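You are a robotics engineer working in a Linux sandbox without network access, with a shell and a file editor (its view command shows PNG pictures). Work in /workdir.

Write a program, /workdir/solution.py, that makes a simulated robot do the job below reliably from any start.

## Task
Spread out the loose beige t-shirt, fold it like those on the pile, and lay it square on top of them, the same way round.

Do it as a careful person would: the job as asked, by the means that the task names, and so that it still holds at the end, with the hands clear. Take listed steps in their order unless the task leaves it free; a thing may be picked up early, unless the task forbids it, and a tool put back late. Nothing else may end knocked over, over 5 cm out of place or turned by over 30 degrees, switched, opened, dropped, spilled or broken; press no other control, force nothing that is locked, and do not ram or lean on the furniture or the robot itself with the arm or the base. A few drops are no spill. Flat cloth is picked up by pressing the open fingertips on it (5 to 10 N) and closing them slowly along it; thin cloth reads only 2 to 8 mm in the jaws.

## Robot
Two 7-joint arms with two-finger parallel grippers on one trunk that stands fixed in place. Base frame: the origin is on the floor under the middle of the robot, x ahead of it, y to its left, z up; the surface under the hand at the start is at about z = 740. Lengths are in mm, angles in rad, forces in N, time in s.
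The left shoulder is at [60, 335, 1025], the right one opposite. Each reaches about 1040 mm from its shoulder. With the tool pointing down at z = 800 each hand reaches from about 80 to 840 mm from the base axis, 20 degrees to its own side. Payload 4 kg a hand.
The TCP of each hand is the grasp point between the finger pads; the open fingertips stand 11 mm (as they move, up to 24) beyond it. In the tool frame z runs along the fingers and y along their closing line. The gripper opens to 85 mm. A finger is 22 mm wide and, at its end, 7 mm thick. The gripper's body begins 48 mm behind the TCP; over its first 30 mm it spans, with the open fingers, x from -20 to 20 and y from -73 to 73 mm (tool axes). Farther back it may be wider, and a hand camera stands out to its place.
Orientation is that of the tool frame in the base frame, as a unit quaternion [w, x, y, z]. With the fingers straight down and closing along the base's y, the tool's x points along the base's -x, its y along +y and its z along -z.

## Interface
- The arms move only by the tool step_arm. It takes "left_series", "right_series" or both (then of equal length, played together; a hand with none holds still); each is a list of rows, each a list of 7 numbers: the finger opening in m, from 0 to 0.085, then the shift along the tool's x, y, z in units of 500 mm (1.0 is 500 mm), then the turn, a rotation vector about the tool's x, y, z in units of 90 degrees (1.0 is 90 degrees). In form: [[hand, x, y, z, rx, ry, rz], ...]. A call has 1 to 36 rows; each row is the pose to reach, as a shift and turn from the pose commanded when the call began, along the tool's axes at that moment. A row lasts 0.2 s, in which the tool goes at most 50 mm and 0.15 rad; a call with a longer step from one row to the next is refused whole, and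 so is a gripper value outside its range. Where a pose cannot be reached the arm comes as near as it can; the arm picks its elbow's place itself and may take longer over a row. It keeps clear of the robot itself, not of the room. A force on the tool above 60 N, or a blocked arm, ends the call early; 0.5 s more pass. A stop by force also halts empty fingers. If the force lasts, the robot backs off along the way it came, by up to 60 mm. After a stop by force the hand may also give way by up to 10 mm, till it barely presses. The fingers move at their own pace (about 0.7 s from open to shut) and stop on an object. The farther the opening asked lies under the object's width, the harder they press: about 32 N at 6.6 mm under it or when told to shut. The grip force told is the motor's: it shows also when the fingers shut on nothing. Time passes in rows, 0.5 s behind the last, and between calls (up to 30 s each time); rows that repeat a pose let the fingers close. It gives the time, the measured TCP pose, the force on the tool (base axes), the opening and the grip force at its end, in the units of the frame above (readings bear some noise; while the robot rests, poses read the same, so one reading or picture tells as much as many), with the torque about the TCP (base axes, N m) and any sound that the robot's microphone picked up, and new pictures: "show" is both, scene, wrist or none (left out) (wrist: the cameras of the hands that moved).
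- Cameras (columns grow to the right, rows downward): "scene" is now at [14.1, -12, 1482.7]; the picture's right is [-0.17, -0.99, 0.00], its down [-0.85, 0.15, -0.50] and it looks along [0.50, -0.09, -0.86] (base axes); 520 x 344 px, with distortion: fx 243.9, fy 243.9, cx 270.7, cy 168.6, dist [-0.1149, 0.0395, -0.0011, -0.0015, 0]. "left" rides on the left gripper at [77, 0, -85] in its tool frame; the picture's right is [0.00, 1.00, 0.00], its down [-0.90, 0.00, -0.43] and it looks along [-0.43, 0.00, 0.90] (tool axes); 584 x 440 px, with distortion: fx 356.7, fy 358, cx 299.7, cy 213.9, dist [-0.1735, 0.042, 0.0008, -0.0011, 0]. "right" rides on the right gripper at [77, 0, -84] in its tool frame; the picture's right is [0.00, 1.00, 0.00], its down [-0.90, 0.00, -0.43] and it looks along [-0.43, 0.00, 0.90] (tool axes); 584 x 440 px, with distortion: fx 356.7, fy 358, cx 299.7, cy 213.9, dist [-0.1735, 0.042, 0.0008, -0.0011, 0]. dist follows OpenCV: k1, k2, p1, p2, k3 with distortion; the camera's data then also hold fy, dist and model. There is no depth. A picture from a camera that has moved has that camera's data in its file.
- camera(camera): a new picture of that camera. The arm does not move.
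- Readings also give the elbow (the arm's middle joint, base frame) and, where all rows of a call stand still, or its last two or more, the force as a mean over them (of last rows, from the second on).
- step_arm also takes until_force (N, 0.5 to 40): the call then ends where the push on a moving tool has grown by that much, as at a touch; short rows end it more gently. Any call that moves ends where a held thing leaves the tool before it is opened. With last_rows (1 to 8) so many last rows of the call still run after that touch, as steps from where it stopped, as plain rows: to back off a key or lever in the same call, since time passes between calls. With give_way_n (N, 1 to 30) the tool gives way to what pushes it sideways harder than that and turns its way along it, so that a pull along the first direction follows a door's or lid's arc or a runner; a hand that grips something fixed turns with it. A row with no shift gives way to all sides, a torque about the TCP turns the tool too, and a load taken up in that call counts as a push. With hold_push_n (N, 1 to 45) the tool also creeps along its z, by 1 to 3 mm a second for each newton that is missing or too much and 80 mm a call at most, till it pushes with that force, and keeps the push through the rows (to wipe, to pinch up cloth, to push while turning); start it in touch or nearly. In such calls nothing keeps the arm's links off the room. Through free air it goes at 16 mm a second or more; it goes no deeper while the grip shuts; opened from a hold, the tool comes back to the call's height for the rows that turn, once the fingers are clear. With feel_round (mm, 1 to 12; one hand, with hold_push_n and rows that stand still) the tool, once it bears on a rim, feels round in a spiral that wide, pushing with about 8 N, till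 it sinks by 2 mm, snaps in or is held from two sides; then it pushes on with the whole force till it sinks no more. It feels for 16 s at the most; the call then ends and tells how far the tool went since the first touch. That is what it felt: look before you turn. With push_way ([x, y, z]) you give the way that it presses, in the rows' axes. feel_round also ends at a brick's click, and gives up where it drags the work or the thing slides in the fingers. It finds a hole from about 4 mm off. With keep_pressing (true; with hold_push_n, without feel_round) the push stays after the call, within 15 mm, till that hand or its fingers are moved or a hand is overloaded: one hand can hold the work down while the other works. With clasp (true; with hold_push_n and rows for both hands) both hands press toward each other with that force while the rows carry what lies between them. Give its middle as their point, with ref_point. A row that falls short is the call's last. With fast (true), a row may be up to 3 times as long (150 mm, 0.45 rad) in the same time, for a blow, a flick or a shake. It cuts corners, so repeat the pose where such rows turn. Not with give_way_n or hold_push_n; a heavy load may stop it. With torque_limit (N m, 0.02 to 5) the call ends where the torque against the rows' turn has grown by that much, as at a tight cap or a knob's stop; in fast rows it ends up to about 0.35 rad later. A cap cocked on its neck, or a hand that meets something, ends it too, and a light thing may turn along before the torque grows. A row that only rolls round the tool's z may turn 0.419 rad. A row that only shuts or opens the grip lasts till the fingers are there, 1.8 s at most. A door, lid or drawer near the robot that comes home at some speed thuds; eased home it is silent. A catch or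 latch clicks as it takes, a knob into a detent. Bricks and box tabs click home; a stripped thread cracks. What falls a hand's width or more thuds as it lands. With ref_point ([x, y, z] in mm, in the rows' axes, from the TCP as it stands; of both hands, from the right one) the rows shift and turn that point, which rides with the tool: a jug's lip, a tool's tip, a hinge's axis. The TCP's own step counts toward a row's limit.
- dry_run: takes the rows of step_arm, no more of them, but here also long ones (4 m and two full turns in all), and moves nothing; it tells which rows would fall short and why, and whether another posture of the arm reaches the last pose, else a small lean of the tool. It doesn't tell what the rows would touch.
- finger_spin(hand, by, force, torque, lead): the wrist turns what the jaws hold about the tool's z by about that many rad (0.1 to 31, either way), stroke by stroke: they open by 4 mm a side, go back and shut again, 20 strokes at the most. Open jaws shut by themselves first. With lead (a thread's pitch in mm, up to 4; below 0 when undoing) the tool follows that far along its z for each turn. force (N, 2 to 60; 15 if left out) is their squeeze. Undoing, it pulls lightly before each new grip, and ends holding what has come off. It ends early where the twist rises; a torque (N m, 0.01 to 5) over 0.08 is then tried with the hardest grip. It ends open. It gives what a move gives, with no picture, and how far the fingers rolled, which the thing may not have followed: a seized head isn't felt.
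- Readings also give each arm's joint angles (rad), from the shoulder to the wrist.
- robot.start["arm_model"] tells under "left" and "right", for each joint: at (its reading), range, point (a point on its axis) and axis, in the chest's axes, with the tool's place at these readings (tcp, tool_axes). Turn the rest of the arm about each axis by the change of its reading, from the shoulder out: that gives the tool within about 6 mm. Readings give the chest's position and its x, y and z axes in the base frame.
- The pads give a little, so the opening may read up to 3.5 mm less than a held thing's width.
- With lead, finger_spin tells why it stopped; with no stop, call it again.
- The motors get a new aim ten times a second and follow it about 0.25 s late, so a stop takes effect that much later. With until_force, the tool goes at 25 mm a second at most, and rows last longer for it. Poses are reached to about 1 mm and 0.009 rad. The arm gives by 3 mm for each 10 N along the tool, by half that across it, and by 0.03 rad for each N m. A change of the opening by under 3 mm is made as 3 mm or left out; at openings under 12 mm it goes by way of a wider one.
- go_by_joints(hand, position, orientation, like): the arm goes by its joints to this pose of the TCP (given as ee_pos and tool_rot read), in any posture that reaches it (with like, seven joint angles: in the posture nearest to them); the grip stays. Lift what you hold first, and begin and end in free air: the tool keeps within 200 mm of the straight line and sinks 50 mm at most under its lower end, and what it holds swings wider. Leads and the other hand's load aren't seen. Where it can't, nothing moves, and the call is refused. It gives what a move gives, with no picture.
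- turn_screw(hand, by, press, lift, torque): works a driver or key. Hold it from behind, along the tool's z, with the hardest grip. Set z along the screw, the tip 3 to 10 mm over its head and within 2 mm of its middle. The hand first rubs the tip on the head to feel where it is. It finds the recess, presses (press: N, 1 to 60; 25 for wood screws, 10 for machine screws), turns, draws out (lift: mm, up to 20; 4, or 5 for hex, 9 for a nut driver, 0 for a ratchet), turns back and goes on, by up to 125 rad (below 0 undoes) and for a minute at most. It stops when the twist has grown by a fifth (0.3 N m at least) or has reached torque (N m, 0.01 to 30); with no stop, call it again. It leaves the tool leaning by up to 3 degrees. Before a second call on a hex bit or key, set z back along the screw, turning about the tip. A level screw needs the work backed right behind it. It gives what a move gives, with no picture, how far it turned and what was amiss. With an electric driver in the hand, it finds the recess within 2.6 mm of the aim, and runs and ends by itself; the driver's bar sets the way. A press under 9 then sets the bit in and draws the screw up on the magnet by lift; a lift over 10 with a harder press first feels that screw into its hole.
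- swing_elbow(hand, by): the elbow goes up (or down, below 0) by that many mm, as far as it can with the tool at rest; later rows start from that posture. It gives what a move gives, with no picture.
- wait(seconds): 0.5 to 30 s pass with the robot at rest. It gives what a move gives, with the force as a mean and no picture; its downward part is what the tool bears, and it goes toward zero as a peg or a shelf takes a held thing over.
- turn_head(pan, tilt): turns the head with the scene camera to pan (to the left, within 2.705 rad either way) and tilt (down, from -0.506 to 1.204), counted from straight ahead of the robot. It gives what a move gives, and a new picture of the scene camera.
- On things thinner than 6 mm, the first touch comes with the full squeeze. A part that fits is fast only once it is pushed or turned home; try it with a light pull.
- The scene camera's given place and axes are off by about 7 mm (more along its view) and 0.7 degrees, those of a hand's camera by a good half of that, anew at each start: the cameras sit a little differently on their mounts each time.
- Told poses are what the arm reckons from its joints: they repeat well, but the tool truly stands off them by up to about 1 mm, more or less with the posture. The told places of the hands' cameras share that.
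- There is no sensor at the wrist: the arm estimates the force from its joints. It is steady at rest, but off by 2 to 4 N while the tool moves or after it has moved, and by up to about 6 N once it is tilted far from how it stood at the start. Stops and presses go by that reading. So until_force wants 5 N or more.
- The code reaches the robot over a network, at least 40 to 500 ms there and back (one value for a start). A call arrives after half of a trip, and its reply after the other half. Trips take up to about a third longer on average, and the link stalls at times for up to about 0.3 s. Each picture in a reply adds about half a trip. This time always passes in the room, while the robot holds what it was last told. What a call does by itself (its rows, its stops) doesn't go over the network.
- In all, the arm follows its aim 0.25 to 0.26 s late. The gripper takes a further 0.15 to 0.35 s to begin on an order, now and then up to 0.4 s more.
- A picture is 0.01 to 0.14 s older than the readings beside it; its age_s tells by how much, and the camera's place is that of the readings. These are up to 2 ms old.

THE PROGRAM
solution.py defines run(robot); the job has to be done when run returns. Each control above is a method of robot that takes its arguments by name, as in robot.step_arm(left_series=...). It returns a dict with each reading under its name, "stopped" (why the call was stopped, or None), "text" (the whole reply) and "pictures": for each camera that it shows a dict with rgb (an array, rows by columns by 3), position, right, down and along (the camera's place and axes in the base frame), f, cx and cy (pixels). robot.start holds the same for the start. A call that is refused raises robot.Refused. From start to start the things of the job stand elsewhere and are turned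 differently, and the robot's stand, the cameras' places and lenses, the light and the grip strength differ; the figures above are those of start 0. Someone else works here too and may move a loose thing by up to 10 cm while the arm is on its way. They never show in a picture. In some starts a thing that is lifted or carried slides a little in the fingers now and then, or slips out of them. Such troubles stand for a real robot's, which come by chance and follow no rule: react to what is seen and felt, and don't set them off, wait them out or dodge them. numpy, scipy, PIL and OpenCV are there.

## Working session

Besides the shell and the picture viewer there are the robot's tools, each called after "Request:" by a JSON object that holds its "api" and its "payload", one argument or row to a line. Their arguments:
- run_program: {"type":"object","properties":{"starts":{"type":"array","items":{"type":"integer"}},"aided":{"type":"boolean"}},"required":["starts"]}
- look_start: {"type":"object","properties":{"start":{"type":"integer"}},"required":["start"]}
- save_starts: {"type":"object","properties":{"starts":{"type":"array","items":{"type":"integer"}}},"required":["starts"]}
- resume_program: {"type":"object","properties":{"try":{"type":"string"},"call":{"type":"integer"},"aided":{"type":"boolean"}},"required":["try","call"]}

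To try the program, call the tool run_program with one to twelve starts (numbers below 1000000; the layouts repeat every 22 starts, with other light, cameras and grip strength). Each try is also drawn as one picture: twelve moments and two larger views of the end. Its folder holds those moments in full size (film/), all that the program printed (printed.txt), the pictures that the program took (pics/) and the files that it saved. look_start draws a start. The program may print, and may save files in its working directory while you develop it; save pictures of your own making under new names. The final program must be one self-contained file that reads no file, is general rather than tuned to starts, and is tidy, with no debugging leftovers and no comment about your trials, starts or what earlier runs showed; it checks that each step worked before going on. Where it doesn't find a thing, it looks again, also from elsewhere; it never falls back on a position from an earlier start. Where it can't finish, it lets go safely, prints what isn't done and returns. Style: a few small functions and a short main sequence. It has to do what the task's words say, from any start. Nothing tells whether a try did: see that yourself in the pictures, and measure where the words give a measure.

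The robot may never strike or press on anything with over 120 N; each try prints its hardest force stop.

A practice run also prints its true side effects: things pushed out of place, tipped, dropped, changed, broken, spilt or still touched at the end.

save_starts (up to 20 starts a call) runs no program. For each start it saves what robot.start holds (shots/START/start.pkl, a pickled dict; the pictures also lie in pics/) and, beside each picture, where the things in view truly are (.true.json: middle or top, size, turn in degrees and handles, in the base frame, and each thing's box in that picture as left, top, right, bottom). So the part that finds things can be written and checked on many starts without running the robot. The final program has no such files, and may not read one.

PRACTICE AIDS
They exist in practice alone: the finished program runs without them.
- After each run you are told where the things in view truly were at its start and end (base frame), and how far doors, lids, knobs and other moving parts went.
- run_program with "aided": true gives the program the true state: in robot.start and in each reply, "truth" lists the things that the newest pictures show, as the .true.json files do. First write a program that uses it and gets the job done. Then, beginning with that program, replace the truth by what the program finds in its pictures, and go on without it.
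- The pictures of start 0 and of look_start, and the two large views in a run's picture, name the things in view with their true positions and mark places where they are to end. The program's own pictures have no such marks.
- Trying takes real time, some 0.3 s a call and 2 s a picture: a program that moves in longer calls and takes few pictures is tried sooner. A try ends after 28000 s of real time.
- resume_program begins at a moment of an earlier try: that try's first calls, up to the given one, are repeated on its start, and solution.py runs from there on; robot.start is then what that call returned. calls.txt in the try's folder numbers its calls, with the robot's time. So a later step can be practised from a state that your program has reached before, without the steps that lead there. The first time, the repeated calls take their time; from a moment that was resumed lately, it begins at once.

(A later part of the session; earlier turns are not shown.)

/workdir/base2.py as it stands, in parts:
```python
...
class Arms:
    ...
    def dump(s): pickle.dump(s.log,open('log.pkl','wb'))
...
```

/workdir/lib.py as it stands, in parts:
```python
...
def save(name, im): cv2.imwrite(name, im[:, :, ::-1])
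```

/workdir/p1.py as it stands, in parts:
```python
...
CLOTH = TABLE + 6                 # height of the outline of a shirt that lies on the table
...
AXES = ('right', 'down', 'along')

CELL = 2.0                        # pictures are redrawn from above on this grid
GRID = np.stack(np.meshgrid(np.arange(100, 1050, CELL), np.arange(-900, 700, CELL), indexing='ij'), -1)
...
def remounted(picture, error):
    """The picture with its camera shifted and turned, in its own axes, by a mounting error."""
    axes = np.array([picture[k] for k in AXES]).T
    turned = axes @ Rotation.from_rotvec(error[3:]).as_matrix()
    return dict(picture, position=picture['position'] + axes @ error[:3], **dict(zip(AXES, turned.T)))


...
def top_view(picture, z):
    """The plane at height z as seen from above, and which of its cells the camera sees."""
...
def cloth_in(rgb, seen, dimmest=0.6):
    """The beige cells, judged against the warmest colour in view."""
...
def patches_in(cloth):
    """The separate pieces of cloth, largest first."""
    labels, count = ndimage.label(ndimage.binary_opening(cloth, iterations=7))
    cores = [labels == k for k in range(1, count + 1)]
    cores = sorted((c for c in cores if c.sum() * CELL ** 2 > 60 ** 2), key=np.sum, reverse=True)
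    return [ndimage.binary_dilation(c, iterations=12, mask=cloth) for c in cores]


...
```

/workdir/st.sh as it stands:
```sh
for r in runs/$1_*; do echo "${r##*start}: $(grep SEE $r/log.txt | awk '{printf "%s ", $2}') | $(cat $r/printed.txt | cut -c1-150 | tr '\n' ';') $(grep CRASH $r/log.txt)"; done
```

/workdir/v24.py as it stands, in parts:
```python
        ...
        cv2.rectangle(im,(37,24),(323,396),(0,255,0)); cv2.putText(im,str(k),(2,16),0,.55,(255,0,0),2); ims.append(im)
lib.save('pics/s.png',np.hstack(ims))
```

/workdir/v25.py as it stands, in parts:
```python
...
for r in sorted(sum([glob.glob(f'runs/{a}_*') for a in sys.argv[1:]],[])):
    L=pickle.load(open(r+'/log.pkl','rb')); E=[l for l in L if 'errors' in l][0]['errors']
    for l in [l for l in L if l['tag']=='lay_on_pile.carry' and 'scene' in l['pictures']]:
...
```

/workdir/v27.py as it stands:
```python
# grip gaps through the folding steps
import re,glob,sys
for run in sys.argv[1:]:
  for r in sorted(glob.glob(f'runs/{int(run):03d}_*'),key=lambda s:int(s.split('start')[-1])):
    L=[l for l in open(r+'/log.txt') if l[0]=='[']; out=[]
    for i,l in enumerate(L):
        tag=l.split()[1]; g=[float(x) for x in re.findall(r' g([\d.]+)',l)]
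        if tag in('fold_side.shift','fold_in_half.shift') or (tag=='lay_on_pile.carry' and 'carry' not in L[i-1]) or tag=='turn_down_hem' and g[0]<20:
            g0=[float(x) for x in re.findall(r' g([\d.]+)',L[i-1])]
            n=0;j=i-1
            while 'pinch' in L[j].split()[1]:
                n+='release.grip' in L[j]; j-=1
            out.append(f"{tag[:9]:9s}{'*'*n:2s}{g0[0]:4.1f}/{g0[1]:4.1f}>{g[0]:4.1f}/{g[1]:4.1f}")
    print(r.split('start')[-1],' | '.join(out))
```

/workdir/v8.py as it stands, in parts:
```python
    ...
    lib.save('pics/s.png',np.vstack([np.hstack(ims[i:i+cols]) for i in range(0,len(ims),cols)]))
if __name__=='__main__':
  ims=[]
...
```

Request:
{"api": "run_program", "payload": {
  "starts": [135,143,180,182,183,184,188,189,190,191,192,193],
  "aided": true
}}

```text
start 135: the program ran to its end; ended at 331 s after 130 calls; force stops 0; side effects: none; picture: runs/036_start135/film.png
truly, at the start (base frame, mm): beige t-shirt middle [502.0, 20.0, 745.0], its own corners (two of the hem, then the upper outer ends) [[522.0, 354.0, 748.0], [747.0, -88.0, 742.0], [465.0, -143.0, 752.0], [567.0, 342.0, 741.0]], the middle of its top edge [691.0, -23.0, 742.0], 54% lying open
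truly, at the end (base frame, mm): beige t-shirt middle [462.0, -496.0, 794.0], its own corners (two of the hem, then the upper outer ends) [[567.0, -419.0, 781.0], [583.0, -569.0, 786.0], [538.0, -432.0, 800.0], [554.0, -506.0, 790.0]], the middle of its top edge [632.0, -492.0, 781.0], 28% lying open; folded beige t-shirt middle [469.0, -494.0, 769.0], turned -89.0 degrees; folded beige t-shirt middle [486.0, -489.0, 749.0], turned -91.0 degrees; blue laundry tote middle [745.0, 550.0, 782.0], turned 0.0 degrees

start 143: the program ran to its end; ended at 336 s after 131 calls; force stops 0; side effects: none; picture: runs/036_start143/film.png
truly, at the start (base frame, mm): beige t-shirt middle [466.0, -101.0, 745.0], its own corners (two of the hem, then the upper outer ends) [[487.0, 233.0, 748.0], [711.0, -210.0, 742.0], [429.0, -264.0, 752.0], [532.0, 220.0, 741.0]], the middle of its top edge [655.0, -145.0, 742.0], 54% lying open; folded beige t-shirt middle [469.0, -594.0, 769.0], turned -89.0 degrees; folded beige t-shirt middle [486.0, -589.0, 749.0], turned -91.0 degrees
truly, at the end (base frame, mm): beige t-shirt middle [468.0, -596.0, 794.0], its own corners (two of the hem, then the upper outer ends) [[587.0, -531.0, 785.0], [572.0, -625.0, 788.0], [565.0, -571.0, 804.0], [534.0, -649.0, 798.0]], the middle of its top edge [634.0, -604.0, 781.0], 27% lying open; folded beige t-shirt middle [469.0, -594.0, 769.0], turned -89.0 degrees; folded beige t-shirt middle [486.0, -589.0, 749.0], turned -91.0 degrees; blue laundry tote middle [745.0, 450.0, 782.0], turned 0.0 degrees

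start 180: the program ran to its end; ended at 201 s after 83 calls; force stops 0; side effects: crew tee is still touched; picture: runs/036_start180/film.png
truly, at the start (base frame, mm): beige t-shirt middle [511.0, 1.0, 745.0], its own corners (two of the hem, then the upper outer ends) [[524.0, 335.0, 748.0], [759.0, -102.0, 742.0], [478.0, -163.0, 752.0], [570.0, 324.0, 741.0]], the middle of its top edge [701.0, -38.0, 742.0], 54% lying open; folded beige t-shirt middle [419.0, -494.0, 769.0], turned -89.0 degrees; folded beige t-shirt middle [436.0, -489.0, 749.0], turned -91.0 degrees
truly, at the end (base frame, mm): beige t-shirt middle [348.0, -91.0, 756.0], its own corners (two of the hem, then the upper outer ends) [[177.0, 170.0, 761.0], [371.0, -44.0, 758.0], [582.0, -349.0, 755.0], [427.0, -129.0, 766.0]], the middle of its top edge [275.0, -266.0, 743.0], 39% lying open; folded beige t-shirt middle [419.0, -494.0, 769.0], turned -89.0 degrees; blue laundry tote middle [695.0, 550.0, 782.0], turned 0.0 degrees; folded beige t-shirt middle [436.0, -489.0, 749.0], turned -91.0 degrees
turn_down_hem: stopped in row 1 (left hand): the held thing left the tool; the commanded pose is now the measured one; looking again
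Not done: the shirt lies in a shape that I cannot work from

start 182: the program ran to its end; ended at 351 s after 130 calls; force stops 0; side effects: none; picture: runs/036_start182/film.png
truly, at the start (base frame, mm): beige t-shirt middle [465.0, 42.0, 745.0], its own corners (two of the hem, then the upper outer ends) [[479.0, 376.0, 748.0], [712.0, -62.0, 742.0], [432.0, -122.0, 752.0], [524.0, 365.0, 741.0]], the middle of its top edge [655.0, 2.0, 742.0], 54% lying open; folded beige t-shirt middle [419.0, -494.0, 769.0], turned -89.0 degrees; folded beige t-shirt middle [436.0, -489.0, 749.0], turned -91.0 degrees
truly, at the end (base frame, mm): beige t-shirt middle [413.0, -497.0, 792.0], its own corners (two of the hem, then the upper outer ends) [[529.0, -419.0, 783.0], [531.0, -547.0, 787.0], [491.0, -431.0, 793.0], [489.0, -541.0, 793.0]], the middle of its top edge [584.0, -496.0, 781.0], 28% lying open; folded beige t-shirt middle [419.0, -494.0, 769.0], turned -89.0 degrees; blue laundry tote middle [695.0, 550.0, 782.0], turned 0.0 degrees; folded beige t-shirt middle [436.0, -489.0, 749.0], turned -91.0 degrees

start 183: the program ran to its end; ended at 337 s after 130 calls; force stops 0; side effects: none; picture: runs/036_start183/film.png
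truly, at the start (base frame, mm): beige t-shirt middle [485.0, 54.0, 745.0], its own corners (two of the hem, then the upper outer ends) [[532.0, 385.0, 748.0], [721.0, -74.0, 742.0], [436.0, -106.0, 752.0], [576.0, 369.0, 741.0]], the middle of its top edge [670.0, -5.0, 742.0], 54% lying open; folded beige t-shirt middle [419.0, -494.0, 769.0], turned -89.0 degrees; folded beige t-shirt middle [436.0, -489.0, 749.0], turned -91.0 degrees
truly, at the end (base frame, mm): beige t-shirt middle [417.0, -492.0, 794.0], its own corners (two of the hem, then the upper outer ends) [[549.0, -428.0, 788.0], [523.0, -545.0, 795.0], [494.0, -444.0, 804.0], [479.0, -549.0, 799.0]], the middle of its top edge [587.0, -487.0, 781.0], 28% lying open; folded beige t-shirt middle [419.0, -494.0, 769.0], turned -89.0 degrees; blue laundry tote middle [695.0, 550.0, 782.0], turned 0.0 degrees; folded beige t-shirt middle [436.0, -489.0, 749.0], turned -91.0 degrees

start 184: the program ran to its end; ended at 241 s after 95 calls; force stops 0; side effects: none; picture: runs/036_start184/film.png
truly, at the start (base frame, mm): beige t-shirt middle [439.0, 9.0, 745.0], its own corners (two of the hem, then the upper outer ends) [[472.0, 342.0, 748.0], [680.0, -109.0, 742.0], [396.0, -152.0, 752.0], [517.0, 327.0, 741.0]], the middle of its top edge [626.0, -42.0, 742.0], 54% lying open; folded beige t-shirt middle [419.0, -494.0, 769.0], turned -89.0 degrees; folded beige t-shirt middle [436.0, -489.0, 749.0], turned -91.0 degrees
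truly, at the end (base frame, mm): beige t-shirt middle [565.0, -13.0, 747.0], its own corners (two of the hem, then the upper outer ends) [[205.0, 32.0, 742.0], [221.0, -59.0, 743.0], [770.0, 21.0, 757.0], [760.0, -88.0, 744.0]], the middle of its top edge [865.0, -8.0, 742.0], 50% lying open; folded beige t-shirt middle [419.0, -494.0, 769.0], turned -89.0 degrees; blue laundry tote middle [695.0, 550.0, 782.0], turned 0.0 degrees; folded beige t-shirt middle [436.0, -489.0, 749.0], turned -91.0 degrees
Not done: the shirt lies in a shape that I cannot work from

start 188: the program ran to its end; ended at 354 s after 130 calls; force stops 0; side effects: none; picture: runs/036_start188/film.png
truly, at the start (base frame, mm): beige t-shirt middle [475.0, 16.0, 745.0], its own corners (two of the hem, then the upper outer ends) [[498.0, 350.0, 748.0], [719.0, -95.0, 742.0], [436.0, -146.0, 752.0], [543.0, 337.0, 741.0]], the middle of its top edge [663.0, -29.0, 742.0], 54% lying open; folded beige t-shirt middle [419.0, -494.0, 769.0], turned -89.0 degrees; folded beige t-shirt middle [436.0, -489.0, 749.0], turned -91.0 degrees
truly, at the end (base frame, mm): beige t-shirt middle [400.0, -496.0, 793.0], its own corners (two of the hem, then the upper outer ends) [[511.0, -425.0, 782.0], [518.0, -543.0, 786.0], [490.0, -452.0, 798.0], [467.0, -546.0, 790.0]], the middle of its top edge [579.0, -490.0, 781.0], 28% lying open; folded beige t-shirt middle [419.0, -494.0, 769.0], turned -89.0 degrees; blue laundry tote middle [695.0, 550.0, 782.0], turned 0.0 degrees; folded beige t-shirt middle [436.0, -489.0, 749.0], turned -91.0 degrees

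start 189: the program ran to its end; ended at 351 s after 130 calls; force stops 0; side effects: none; picture: runs/036_start189/film.png
truly, at the start (base frame, mm): beige t-shirt middle [508.0, -30.0, 745.0], its own corners (two of the hem, then the upper outer ends) [[510.0, 305.0, 748.0], [758.0, -125.0, 742.0], [480.0, -194.0, 752.0], [556.0, 295.0, 741.0]], the middle of its top edge [699.0, -63.0, 742.0], 54% lying open; folded beige t-shirt middle [419.0, -544.0, 769.0], turned -89.0 degrees; folded beige t-shirt middle [436.0, -539.0, 749.0], turned -91.0 degrees
truly, at the end (base frame, mm): beige t-shirt middle [415.0, -547.0, 792.0], its own corners (two of the hem, then the upper outer ends) [[533.0, -473.0, 785.0], [528.0, -623.0, 795.0], [493.0, -493.0, 799.0], [487.0, -596.0, 789.0]], the middle of its top edge [587.0, -542.0, 781.0], 29% lying open; blue laundry tote middle [695.0, 500.0, 782.0], turned 0.0 degrees; folded beige t-shirt middle [419.0, -544.0, 769.0], turned -89.0 degrees; folded beige t-shirt middle [436.0, -539.0, 749.0], turned -91.0 degrees

start 190: the program ran to its end; ended at 364 s after 130 calls; force stops 0; side effects: none; picture: runs/036_start190/film.png
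truly, at the start (base frame, mm): beige t-shirt middle [476.0, -42.0, 745.0], its own corners (two of the hem, then the upper outer ends) [[471.0, 292.0, 748.0], [728.0, -133.0, 742.0], [451.0, -207.0, 752.0], [517.0, 283.0, 741.0]], the middle of its top edge [667.0, -72.0, 742.0], 54% lying open
truly, at the end (base frame, mm): beige t-shirt middle [417.0, -546.0, 792.0], its own corners (two of the hem, then the upper outer ends) [[544.0, -471.0, 784.0], [524.0, -590.0, 788.0], [509.0, -495.0, 796.0], [496.0, -596.0, 799.0]], the middle of its top edge [589.0, -541.0, 781.0], 28% lying open; blue laundry tote middle [695.0, 500.0, 782.0], turned 0.0 degrees; folded beige t-shirt middle [419.0, -544.0, 769.0], turned -89.0 degrees; folded beige t-shirt middle [436.0, -539.0, 749.0], turned -91.0 degrees

start 191: the program ran to its end; ended at 358 s after 130 calls; force stops 0; side effects: none; picture: runs/036_start191/film.png
truly, at the start (base frame, mm): beige t-shirt middle [480.0, 132.0, 745.0], its own corners (two of the hem, then the upper outer ends) [[422.0, 461.0, 748.0], [744.0, 83.0, 742.0], [483.0, -35.0, 752.0], [469.0, 459.0, 741.0]], the middle of its top edge [674.0, 134.0, 742.0], 54% lying open; folded beige t-shirt middle [419.0, -394.0, 769.0], turned -89.0 degrees; folded beige t-shirt middle [436.0, -389.0, 749.0], turned -91.0 degrees; blue laundry tote middle [695.0, 650.0, 782.0], turned 0.0 degrees
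truly, at the end (base frame, mm): beige t-shirt middle [409.0, -391.0, 794.0], its own corners (two of the hem, then the upper outer ends) [[527.0, -287.0, 789.0], [523.0, -450.0, 782.0], [497.0, -338.0, 793.0], [478.0, -442.0, 808.0]], the middle of its top edge [584.0, -393.0, 781.0], 28% lying open; folded beige t-shirt middle [419.0, -394.0, 769.0], turned -89.0 degrees; folded beige t-shirt middle [436.0, -389.0, 749.0], turned -91.0 degrees; blue laundry tote middle [695.0, 650.0, 782.0], turned 0.0 degrees

start 192: the program ran to its end; ended at 355 s after 130 calls; force stops 0; side effects: none; picture: runs/036_start192/film.png
truly, at the start (base frame, mm): beige t-shirt middle [432.0, 19.0, 745.0], its own corners (two of the hem, then the upper outer ends) [[444.0, 353.0, 748.0], [679.0, -84.0, 742.0], [398.0, -145.0, 752.0], [489.0, 341.0, 741.0]], the middle of its top edge [621.0, -20.0, 742.0], 54% lying open; blue laundry tote middle [695.0, 550.0, 782.0], turned 0.0 degrees; folded beige t-shirt middle [419.0, -494.0, 769.0], turned -89.0 degrees; folded beige t-shirt middle [436.0, -489.0, 749.0], turned -91.0 degrees
truly, at the end (base frame, mm): beige t-shirt middle [415.0, -499.0, 793.0], its own corners (two of the hem, then the upper outer ends) [[536.0, -450.0, 787.0], [546.0, -591.0, 793.0], [476.0, -442.0, 799.0], [472.0, -544.0, 785.0]], the middle of its top edge [583.0, -485.0, 781.0], 28% lying open; folded beige t-shirt middle [419.0, -494.0, 769.0], turned -89.0 degrees; blue laundry tote middle [695.0, 550.0, 782.0], turned 0.0 degrees; folded beige t-shirt middle [436.0, -489.0, 749.0], turned -91.0 degrees

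start 193: the program ran to its end; ended at 359 s after 130 calls; force stops 0; side effects: none; picture: runs/036_start193/film.png
truly, at the start (base frame, mm): beige t-shirt middle [500.0, 26.0, 745.0], its own corners (two of the hem, then the upper outer ends) [[517.0, 360.0, 748.0], [746.0, -80.0, 742.0], [465.0, -137.0, 752.0], [562.0, 348.0, 741.0]], the middle of its top edge [689.0, -16.0, 742.0], 54% lying open; folded beige t-shirt middle [419.0, -494.0, 769.0], turned -89.0 degrees; folded beige t-shirt middle [436.0, -489.0, 749.0], turned -91.0 degrees
truly, at the end (base frame, mm): beige t-shirt middle [414.0, -491.0, 794.0], its own corners (two of the hem, then the upper outer ends) [[525.0, -415.0, 783.0], [532.0, -532.0, 789.0], [500.0, -428.0, 804.0], [483.0, -524.0, 801.0]], the middle of its top edge [572.0, -492.0, 781.0], 28% lying open; folded beige t-shirt middle [419.0, -494.0, 769.0], turned -89.0 degrees; blue laundry tote middle [695.0, 550.0, 782.0], turned 0.0 degrees; folded beige t-shirt middle [436.0, -489.0, 749.0], turned -91.0 degrees
```

```bash
cd /workdir && cp p2.py p2_036.py && sh st.sh 036; python v27.py 36; sed 's/J\[[^]]*\]//g' runs/036_start180/log.txt | cut -c1-210 | sed -n '38,100p'; grep "SEE" runs/036_start184/log.txt | cut -c1-150
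```

```text
135: heaped heaped hem flat flat left strip folded  |  
143: heaped heaped hem flat flat left strip folded  |  
180: heaped heaped hem hem heaped  | turn_down_hem: stopped in row 1 (left hand): the held thing left the tool; the commanded pose is now the measured one; looking again;Not done: the shirt lies in a shape that I cannot work from; 
182: heaped heaped hem flat flat left strip folded  |  
183: heaped heaped hem flat flat left strip folded  |  
184: heaped heaped hem flat flat left strip  | Not done: the shirt lies in a shape that I cannot work from; 
188: heaped heaped hem flat flat left strip folded  |  
189: heaped heaped hem flat flat left strip folded  |  
190: heaped heaped hem flat flat left strip folded  |  
191: heaped heaped hem flat flat right strip folded  |  
192: heaped heaped hem flat flat left strip folded  |  
193: heaped heaped hem flat flat left strip folded  |  
135 turn_down   3.6/ 2.8> 3.6/ 2.8 | fold_side   4.3/ 3.2> 4.1/ 3.2 | fold_side   4.1/ 6.0> 4.1/ 6.4 | fold_in_h   4.8/ 3.6> 4.8/ 3.6 | lay_on_pi   8.4/ 8.4> 7.1/ 7.6
143 turn_down   3.7/ 3.7> 3.7/ 3.7 | fold_side   4.8/ 3.1> 4.4/ 3.1 | fold_side   4.4/ 3.7> 4.4/ 3.7 | fold_in_h   3.7/ 4.1> 3.7/ 4.1 | lay_on_pi   8.2/ 8.2> 7.1/ 7.5
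180 turn_down   7.7/ 1.9> 7.2/ 2.4
182 turn_down   4.4/ 2.3> 4.4/ 2.0 | fold_side   4.0/ 4.4> 4.0/ 4.4 | fold_side   4.0/ 4.4> 4.0/ 4.4 | fold_in_h   6.8/ 3.6> 3.6/ 3.6 | lay_on_pi   8.1/ 8.8> 7.5/ 8.5
183 turn_down   4.4/ 4.1> 4.4/ 3.6 | fold_side   4.8/ 3.6> 4.8/ 3.6 | fold_side   3.6/ 3.6> 3.6/ 4.1 | fold_in_h   3.6/ 4.1> 3.6/ 4.1 | lay_on_pi  10.4/10.0> 8.3/ 8.8
184 turn_down   3.3/ 4.0> 3.3/ 3.6 | fold_side   3.6/ 3.6> 3.6/ 3.6 | fold_side   3.3/ 5.6> 3.3/ 5.3
188 turn_down   5.2/ 3.2> 4.9/ 2.9 | fold_side   6.5/ 3.6> 5.9/ 3.6 | fold_side   5.2/ 4.0> 5.2/ 4.0 | fold_in_h   3.6/ 3.6> 3.6/ 3.6 | lay_on_pi   7.2/ 8.5> 6.5/ 7.6
189 turn_down   4.1/ 2.4> 3.6/ 2.4 | fold_side   4.3/ 4.3> 4.3/ 4.3 | fold_side   4.3/ 4.1> 4.3/ 4.3 | fold_in_h   4.1/ 3.6> 3.6/ 3.6 | lay_on_pi  10.3/10.8> 9.6/ 9.6
190 turn_down   3.7/ 4.3> 3.1/ 4.0 | fold_side   4.7/ 3.1> 4.7/ 3.1 | fold_side   5.6/ 4.0> 4.0/ 3.7 | fold_in_h   3.7/ 3.7> 3.7/ 3.7 | lay_on_pi   9.6/ 9.9> 8.7/ 9.3
191 turn_down   3.6/ 3.6> 3.6/ 2.8 | fold_side   3.6/ 4.0> 3.6/ 3.6 | fold_side   4.0/ 4.8> 4.0/ 4.8 | fold_in_h   4.4/ 3.2> 4.0/ 3.2 | lay_on_pi   9.2/ 7.6> 8.4/ 7.6
192 turn_down   3.6/ 4.1> 3.6/ 4.1 | fold_side   6.0/ 6.4> 4.8/ 6.4 | fold_side   3.6/ 6.0> 3.6/ 4.8 | fold_in_h   3.6/ 6.4> 3.6/ 5.6 | lay_on_pi   8.4/ 9.9> 7.6/ 8.8
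193 turn_down   3.1/ 3.1> 3.1/ 3.1 | fold_side   3.6/ 5.5> 3.6/ 5.5 | fold_side   4.0/ 4.0> 4.3/ 4.0 | fold_in_h   4.0/ 3.6> 3.6/ 3.6 | lay_on_pi   8.8/ 9.2> 7.9/ 7.9
[35] shirt.cloth_patches.park.unfurl t=90.0 real=1 l:[561, 480, 1119] F[-1, 0, 0] g40.0  r:[560, -480, 1120] F[0, 1, -1] g40.0  
[36] shirt.cloth_patches t=91.1 real=2 l:[561, 480, 1119] F[-1, 0, 0] g40.0  r:[560, -480, 1120] F[0, 1, -1] g40.0  
SEE hem up 6.1 [823.8 -17.2] 2.3 {'hem': 332} far 898.0 top 768.0 pile [ 418.4 -491. ] [359.9 279.7] 0.7
   truth [[632, 345, 748], [887, -79, 742], [688, -368, 761], [678, 335, 741]] [823.0, -20.0, 742.0] 0.58 766.0
[37] turn_down_hem.approach.hover t=96.5 real=5 l:[482, 241, 816] F[0, -1, 1] g40.0  r:[854, -67, 815] F[-1, 0, 1] g40.0  
[38] turn_down_hem.pinch.press.hover t=98.5 real=7 l:[482, 242, 771] F[-1, 1, 0] g40.0  r:[853, -65, 771] F[-2, 1, 2] g40.0  
[39] turn_down_hem.pinch.press.grip t=100.6 real=17 l:[484, 239, 764] F[-4, 1, 8] g40.0  r:[856, -64, 764] F[-4, -1, 5] g40.0  
[40] turn_down_hem.pinch.grip t=106.3 real=79 l:[486, 238, 766] F[-1, 0, 8] g2.4  r:[858, -61, 765] F[-4, 0, 8] g3.2  
[41] turn_down_hem.free_left_corner.shift t=109.2 real=39 l:[343, 230, 783] F[1, -1, 0] g2.4  r:[718, -69, 849] F[0, 0, 1] g2.9  
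[42] turn_down_hem.free_left_corner.release.grip t=110.5 real=15 l:[344, 230, 783] F[0, 0, 0] g40.3  r:[718, -69, 848] F[0, 0, 1] g2.4  
[43] turn_down_hem.free_left_corner.release.shift t=111.6 real=12 l:[344, 231, 853] F[-1, 1, 0] g40.3  r:[718, -69, 848] F[0, 0, 1] g2.4  
[44] turn_down_hem.free_left_corner.hover t=113.2 real=18 l:[500, 305, 940] F[-3, 0, -3] g0.0  r:[718, -69, 849] F[0, 0, 1] g2.4  
[45] turn_down_hem.free_left_corner.hover t=114.7 real=15 l:[474, 300, 815] F[0, 1, 0] g50.4  r:[718, -69, 849] F[0, 0, 1] g2.4  
[46] turn_down_hem.free_left_corner.pinch.press.hover t=116.4 real=16 l:[475, 300, 771] F[-1, -2, 0] g50.4  r:[718, -69, 849] F[0, 0, 1] g2.4  
[47] turn_down_hem.free_left_corner.pinch.press.grip t=118.5 real=23 l:[475, 300, 763] F[-1, 1, 8] g51.2  r:[718, -69, 849] F[0, 0, 1] g2.4  
[48] turn_down_hem.free_left_corner.pinch.grip t=120.2 real=22 l:[474, 298, 767] F[-2, 0, 4] g3.5  r:[718, -69, 849] F[0, 0, 1] g2.4  stopped in row 1 (left hand): the held thing left the tool; the commanded po
[49] let_go.shift t=121.8 real=23 l:[474, 298, 767] F[-1, -1, 4] g3.2  r:[719, -68, 825] F[0, 1, 2] g2.4  
[50] let_go.release.grip t=123.7 real=25 l:[474, 298, 767] F[0, 0, -1] g40.3  r:[718, -68, 825] F[0, 1, 2] g40.3  
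[51] let_go.release.shift t=124.8 real=13 l:[475, 298, 826] F[-1, 1, 0] g40.3  r:[718, -68, 884] F[0, 0, 0] g40.3  
[52] let_go.park t=129.3 real=4 l:[560, 480, 1119] F[0, -2, 0] g40.3  r:[718, -68, 885] F[0, 0, 1] g40.3  
[53] let_go.park.unfurl t=130.6 real=2 l:[560, 480, 1119] F[0, -1, -1] g40.3  r:[718, -68, 885] F[-1, 0, 1] g40.3  
[54] let_go.park t=133.8 real=2 l:[560, 480, 1120] F[1, -1, 0] g40.3  r:[559, -479, 1121] F[2, -1, 1] g40.3  
[55] let_go.park.unfurl t=134.9 real=1 l:[560, 480, 1120] F[1, -1, 0] g40.3  r:[561, -480, 1119] F[1, 0, 1] g40.3  
[56] shirt.cloth_patches t=136.1 real=1 l:[560, 480, 1120] F[1, -1, 0] g40.3  r:[561, -480, 1120] F[1, 0, 1] g40.3  
SEE hem up 11.0 [818.  -10.5] 2.2 {'hem': 342} far 898.0 top 768.0 pile [ 418.4 -491. ] [359.9 279.7] 0.7
   truth [[476, 297, 749], [733, -63, 768], [671, -353, 760], [678, 335, 741]] [823.0, -19.0, 742.0] 0.62 803.0
[57] turn_down_hem.approach.hover t=141.8 real=5 l:[488, 236, 816] F[-1, 0, 1] g40.3  r:[810, 29, 818] F[1, 0, 0] g40.3  
[58] turn_down_hem.pinch.press.hover t=144.7 real=18 l:[487, 238, 771] F[-2, 0, 0] g40.3  r:[809, 31, 771] F[0, 0, 3] g40.3  
[59] turn_down_hem.pinch.press.grip t=146.8 real=29 l:[489, 237, 765] F[-4, 1, 6] g40.3  r:[812, 34, 764] F[-1, -3, 6] g40.8  
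[60] turn_down_hem.pinch.grip t=149.2 real=40 l:[491, 235, 766] F[-1, -1, 11] g4.0  r:[812, 37, 765] F[-2, -1, 8] g1.6  
[61] turn_down_hem.pinch.release.grip t=151.2 real=27 l:[491, 235, 766] F[-1, -1, 11] g4.0  r:[812, 37, 764] F[2, -1, 2] g39.7  
[62] turn_down_hem.pinch.release.shift t=152.1 real=12 l:[491, 235, 766] F[-1, -1, 11] g4.0  r:[812, 34, 803] F[0, 0, 1] g39.7  
[63] turn_down_hem.pinch.hover t=153.2 real=13 l:[491, 235, 766] F[-2, -1, 11] g4.0  r:[800, 29, 816] F[0, -1, 3] g39.7  
[64] turn_down_hem.pinch.press.hover t=154.9 real=19 l:[491, 235, 766] F[-1, -1, 11] g4.0  r:[799, 30, 771] F[0, -2, -1] g39.7  
[65] turn_down_hem.pinch.press.grip t=157.0 real=32 l:[491, 235, 766] F[-1, -1, 11] g4.0  r:[800, 30, 764] F[-3, -1, 8] g40.0  
[66] turn_down_hem.pinch.grip t=162.7 real=78 l:[491, 235, 766] F[-1, -1, 11] g4.0  r:[802, 29, 765] F[-1, -2, 8] g2.4  
[67] turn_down_hem.free_left_corner.shift t=165.5 real=39 l:[357, 191, 782] F[-1, -1, -1] g4.0  r:[667, -16, 848] F[1, 0, 0] g1.9  
[68] turn_down_hem.free_left_corner.release.grip t=167.0 real=14 l:[356, 191, 782] F[-1, -1, 0] g40.0  r:[667, -16, 848] F[1, 0, 0] g1.9  
[69] turn_down_hem.free_left_corner.release.shift t=168.1 real=9 l:[356, 191, 852] F[0, 0, -2] g40.0  r:[667, -16, 848] F[1, 0, 0] g1.9  
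[70] turn_down_hem.free_left_corner.hover t=169.4 real=18 l:[360, 286, 940] F[-2, -2, 0] g0.0  r:[667, -16, 848] F[1, 0, 0] g1.9  
[71] turn_down_hem.free_left_corner.hover t=171.0 real=63 l:[343, 225, 814] F[0, -1, 0] g49.9  r:[667, -16, 848] F[1, -1, 0] g1.9  
[72] turn_down_hem.free_left_corner.pinch.press.hover t=172.7 real=49 l:[344, 225, 771] F[-2, 0, 0] g49.9  r:[667, -16, 848] F[2, -1, 0] g1.9  
[73] turn_down_hem.free_left_corner.pinch.press.grip t=174.8 real=19 l:[345, 225, 765] F[-3, 0, 6] g50.4  r:[667, -16, 848] F[1, 0, 0] g1.9  
[74] turn_down_hem.free_left_corner.pinch.grip t=180.5 real=54 l:[344, 225, 767] F[0, 0, 8] g7.7  r:[667, -16, 848] F[1, 0, 0] g1.9  
[75] turn_down_hem t=186.6 real=111 l:[172, 190, 800] F[0, -1, -2] g7.2  r:[172, -262, 801] F[1, -1, -2] g2.4  
[76] turn_down_hem.release.grip t=188.3 real=17 l:[172, 190, 800] F[0, -1, -1] g49.6  r:[172, -262, 801] F[0, -1, -2] g50.4  
[77] turn_down_hem.release.shift t=189.6 real=11 l:[172, 191, 930] F[0, 1, -1] g49.6  r:[172, -261, 931] F[-1, -1, 0] g50.4  
[78] turn_down_hem t=192.8 real=28 l:[451, 399, 1051] F[-1, 1, 0] g49.6  r:[451, -401, 1049] F[0, 0, 2] g50.4  
[79] shirt.cloth_patches.park t=194.5 real=15 l:[451, 398, 1051] F[0, 1, 0] g49.6  r:[560, -479, 1119] F[1, -1, 0] g50.4  
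[80] shirt.cloth_patches.park.unfurl t=195.6 real=8 l:[451, 398, 1051] F[0, 1, 0] g49.6  r:[560, -480, 1120] F[1, -1, 0] g50.4  
[81] shirt.cloth_patches.park t=197.5 real=15 l:[560, 480, 1121] F[-2, -1, 0] g49.6  r:[560, -480, 1120] F[2, -1, 0] g50.4  
[82] shirt.cloth_patches.park.unfurl t=199.4 real=31 l:[560, 480, 1120] F[-2, -1, -1] g49.6  r:[560, -480, 1120] F[2, -1, 0] g50.4  
[83] shirt.cloth_patches t=200.6 real=12 l:[560, 480, 1120] F[-2, -1, -1] g49.6  r:[560, -480, 1120] F[2, -1, 0] g50.4  
SEE heaped 48.9 [ 517.1 -121.5] 23.2 {'hem': 318, 'sleeve': 178} far 898.0 top 768.0 pile [ 418.4 -491. ] [359.9 279.7] 0.7
   truth [[177, 170, 761], [371, -44, 758], [582, -349, 755], [427, -129, 766]] [275.0, -266.0, 743.0] 0.39 807.0
SEE heaped 3.9 [626.4 -34. ] -3.3 {'hem': 336, 'sleeve': 170} far 906.0 top 768.0 pile [ 424.2 -493.5] [363.7 278.4] 0.4
SEE heaped 3.4 [825.5  -3.5] -0.7 {'hem': 334, 'sleeve': 174} far 906.0 top 768.0 pile [ 424.2 -493.5] [363.7 278.4] 0.4
SEE hem up 7.0 [833.2 -19.8] 2.6 {'hem': 332} far 906.0 top 768.0 pile [ 424.2 -493.5] [363.7 278.4] 0.4
SEE flat 8.2 [803.7 -28.7] 1.0 {'end': 622} far 906.0 top 768.0 pile [ 424.2 -493.5] [363.7 278.4] 0.4
SEE flat 6.1 [867.4 -11.1] 0.7 {'end': 675} far 906.0 top 768.0 pile [ 424.2 -493.5] [363.7 278.4] 0.4
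SEE left folded 4.5 [871.3  35.1] 0.7 {'left': 112, 'end': 675} far 906.0 top 768.0 pile [ 424.2 -493.5] [363.7 278.4] 0.4
SEE strip 30.1 [876.8  -6.5] -0.8 {'left': 118, 'right': 130, 'end': 675} far 906.0 top 768.0 pile [ 424.2 -493.5] [363.7 278.4] 0.4
```

View /workdir/runs/036_start180/film.png

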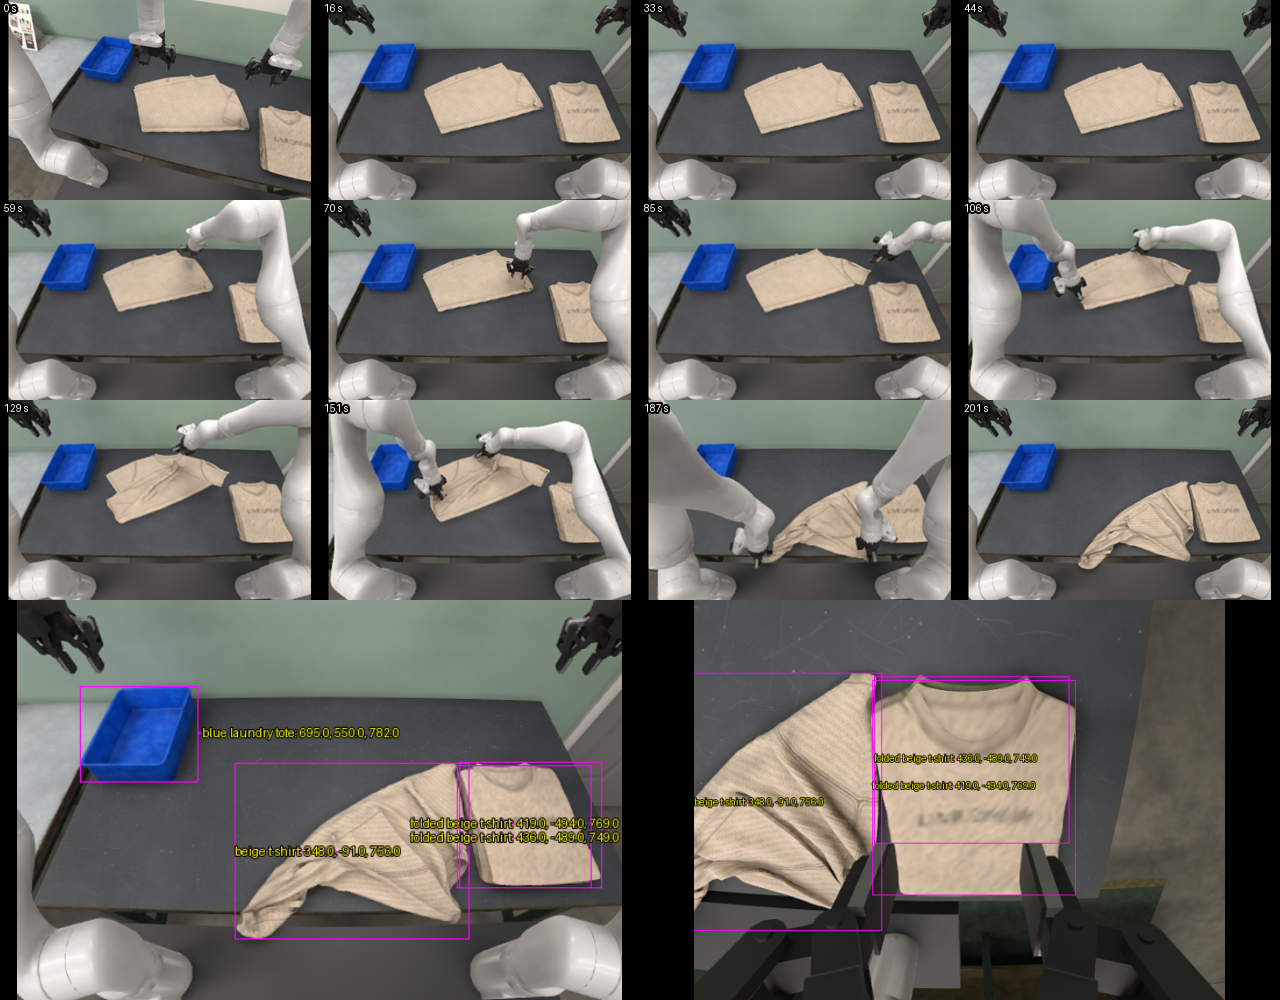

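```bash
cd /workdir && cat > v28.py <<'E'
import pickle,sys,numpy as np,cv2
from lib import save
import p1
from p1 import *
L=[l for l in pickle.load(open(sys.argv[1]+'/log.pkl','rb')) if l['tag']==sys.argv[2]][-1]
P=L['pictures']['scene']; P=remounted(dict(P,camera='scene',**{k:np.array(P[k],float) for k in ('position',)+AXES}),L['errors']['scene'])
rgb,seen=top_view(P,CLOTH); c=cloth_in(rgb,seen); ps=patches_in(c)
im=rgb.clip(0,255).astype(np.uint8).copy(); im2=im.copy(); im2[c]=(255,255,0); im2[ps[0]]=(255,0,0)
f=lambda a:np.ascontiguousarray(a[::-1,::-1])
raw=cv2.resize(P['rgb'],None,fx=475/344,fy=475/344)
save('pics/s.png',np.vstack([np.hstack([f(im),f(im2)]),np.pad(raw,((0,0),(0,1600-raw.shape[1]),(0,0)))]))
for x,y in ((500,0),(930,0),(930,200),(1000,0),(700,250)):
    print(x,y,rgb[int((x-100)/2),int((y+900)/2)])
E
python v28.py runs/036_start184 strip
```

```text
500 0 [253.23859 253.07928 225.32793]
930 0 [150.0865  165.06335 145.65335]
930 200 [124.67697 142.78592 128.20447]
1000 0 [158.0458 173.6729 153.8599]
700 250 [ 95.36748  99.58287 102.13372]
```

View /workdir/pics/s.png

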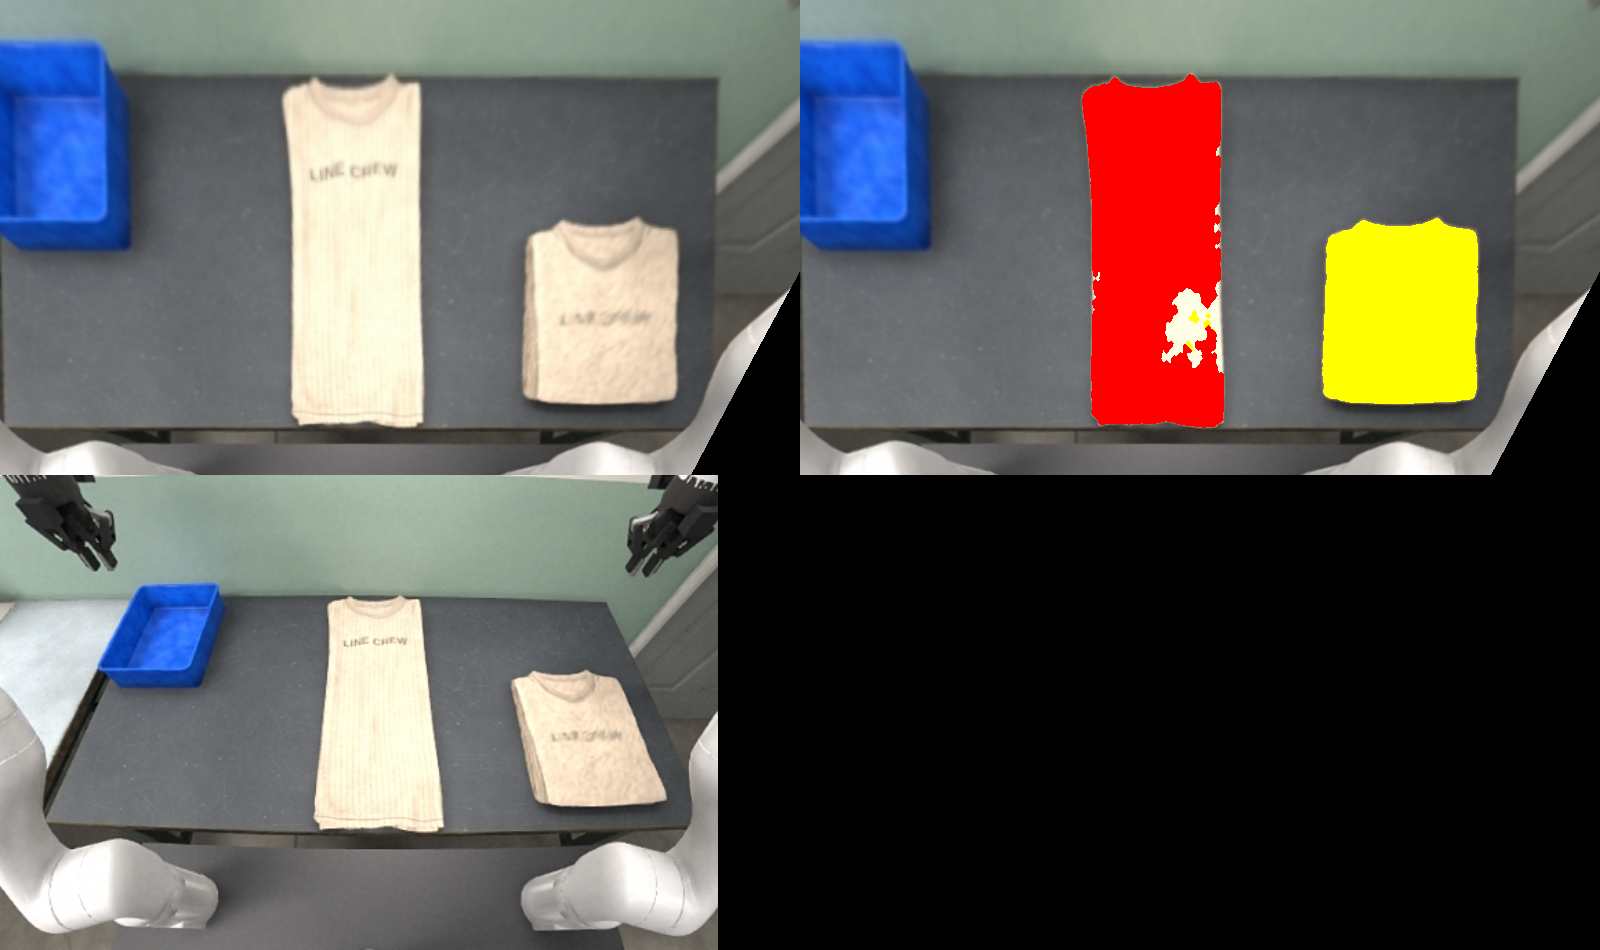

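```bash
cd /workdir && cat > v29.py <<'E'
import pickle,sys,glob,numpy as np,cv2
from p1 import *
from multiprocessing import Pool
def one(r):
    out=[]
    try: L=pickle.load(open(r+'/log.pkl','rb'))
    except Exception: return out
    for l in L:
        for cam,P in l['pictures'].items():
            if 'carry' in l['tag'] or 'approach' in l['tag']: continue
            P=dict(P,camera=cam,**{k:np.array(P[k],float) for k in ('position',)+AXES})
            rgb,seen=top_view(P,CLOTH); c=cloth_in(rgb,seen); ps=patches_in(c)
            if not ps: continue
            m=ndimage.binary_erosion(ndimage.binary_fill_holes(ndimage.binary_closing(ps[0],iterations=12)),iterations=3); v=rgb[m]
            if len(v)<100: continue
            w=v[:,0]-v[:,2]
            out.append((r[5:],l['tag'],cam,(v[:,0]>250).mean(),(v[:,1]>250).mean(),(v[:,2]>250).mean(),np.percentile(w,1),np.median(w),*np.median(v,0)))
    return out
if __name__=='__main__':
    R=sum((glob.glob(f'runs/{k:03d}_*') for k in (22,27,30,33,34,35,36)),[])
    D=sum(Pool(4).map(one,R),[]); pickle.dump(D,open('/tmp/expo.pkl','wb'))
    for cam in('scene','left','right'):
        d=[x for x in D if x[2]==cam]; print(cam,len(d)); seen=set()
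        for x in sorted(d,key=lambda x:-x[4]-.1*x[3]):
            if x[0] in seen: continue
            seen.add(x[0]); print('  ',x[0],x[1],np.round(x[3:6],2),np.round(x[6:]))
            if len(seen)>7: break
E
nproc; time python v29.py
```

```text
2
scene 969
   035_start184 survey.cloth_patches [0.93 0.47 0.  ] [ 23.  34. 254. 249. 220.]
   036_start184 survey.cloth_patches [0.92 0.47 0.  ] [ 23.  34. 254. 249. 220.]
   034_start147 survey [0.78 0.01 0.  ] [ 34.  45. 253. 235. 207.]
   034_start150 heaped [0.25 0.   0.  ] [ 35.  48. 247. 226. 199.]
   030_start87 folded [0. 0. 0.] [ 35.  47. 234. 219. 187.]
   035_start180 flat [0. 0. 0.] [ 25.  37. 232. 216. 194.]
   034_start149 strip [0. 0. 0.] [ 46.  59. 235. 211. 177.]
   036_start180 heaped [0. 0. 0.] [ 26.  37. 220. 204. 183.]
left 347
   022_start33 lay_on_pile [0.69 0.05 0.  ] [ 34.  54. 254. 233. 199.]
   033_start138 survey [0.89 0.02 0.  ] [ 49.  69. 254. 230. 185.]
   027_start87 survey [0.68 0.01 0.  ] [ 45.  59. 253. 231. 193.]
   030_start87 survey [0.68 0.01 0.  ] [ 45.  59. 253. 231. 193.]
   034_start150 survey [0.56 0.01 0.  ] [ 35.  56. 252. 224. 194.]
   034_start149 survey [0.13 0.   0.  ] [ 45.  52. 239. 219. 186.]
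   027_start79 survey [0.09 0.   0.  ] [ 53.  59. 238. 213. 179.]
   035_start184 survey [0.08 0.   0.  ] [ 45.  49. 239. 216. 189.]
right 608
   036_start190 survey [0.84 0.61 0.  ] [ 13.  30. 254. 253. 224.]
   036_start182 lay_on_pile.from_above [0.87 0.52 0.  ] [ 24.  38. 254. 250. 215.]
   035_start182 lay_on_pile.from_above [0.81 0.4  0.  ] [ 21.  41. 254. 247. 212.]
   035_start184 lay_on_pile.from_above [0.83 0.23 0.  ] [ 25.  39. 254. 244. 214.]
   036_start184 survey [0.74 0.1  0.  ] [ 29.  45. 254. 239. 209.]
   034_start150 survey.from_above [0.81 0.04 0.  ] [ 30.  42. 253. 240. 211.]
   036_start135 survey [0.4  0.05 0.  ] [ 32.  42. 246. 231. 201.]
   033_start135 survey [0.39 0.05 0.  ] [ 32.  42. 245. 230. 201.]
real	1m13.739s
user	2m20.116s
sys	0m5.175s
```

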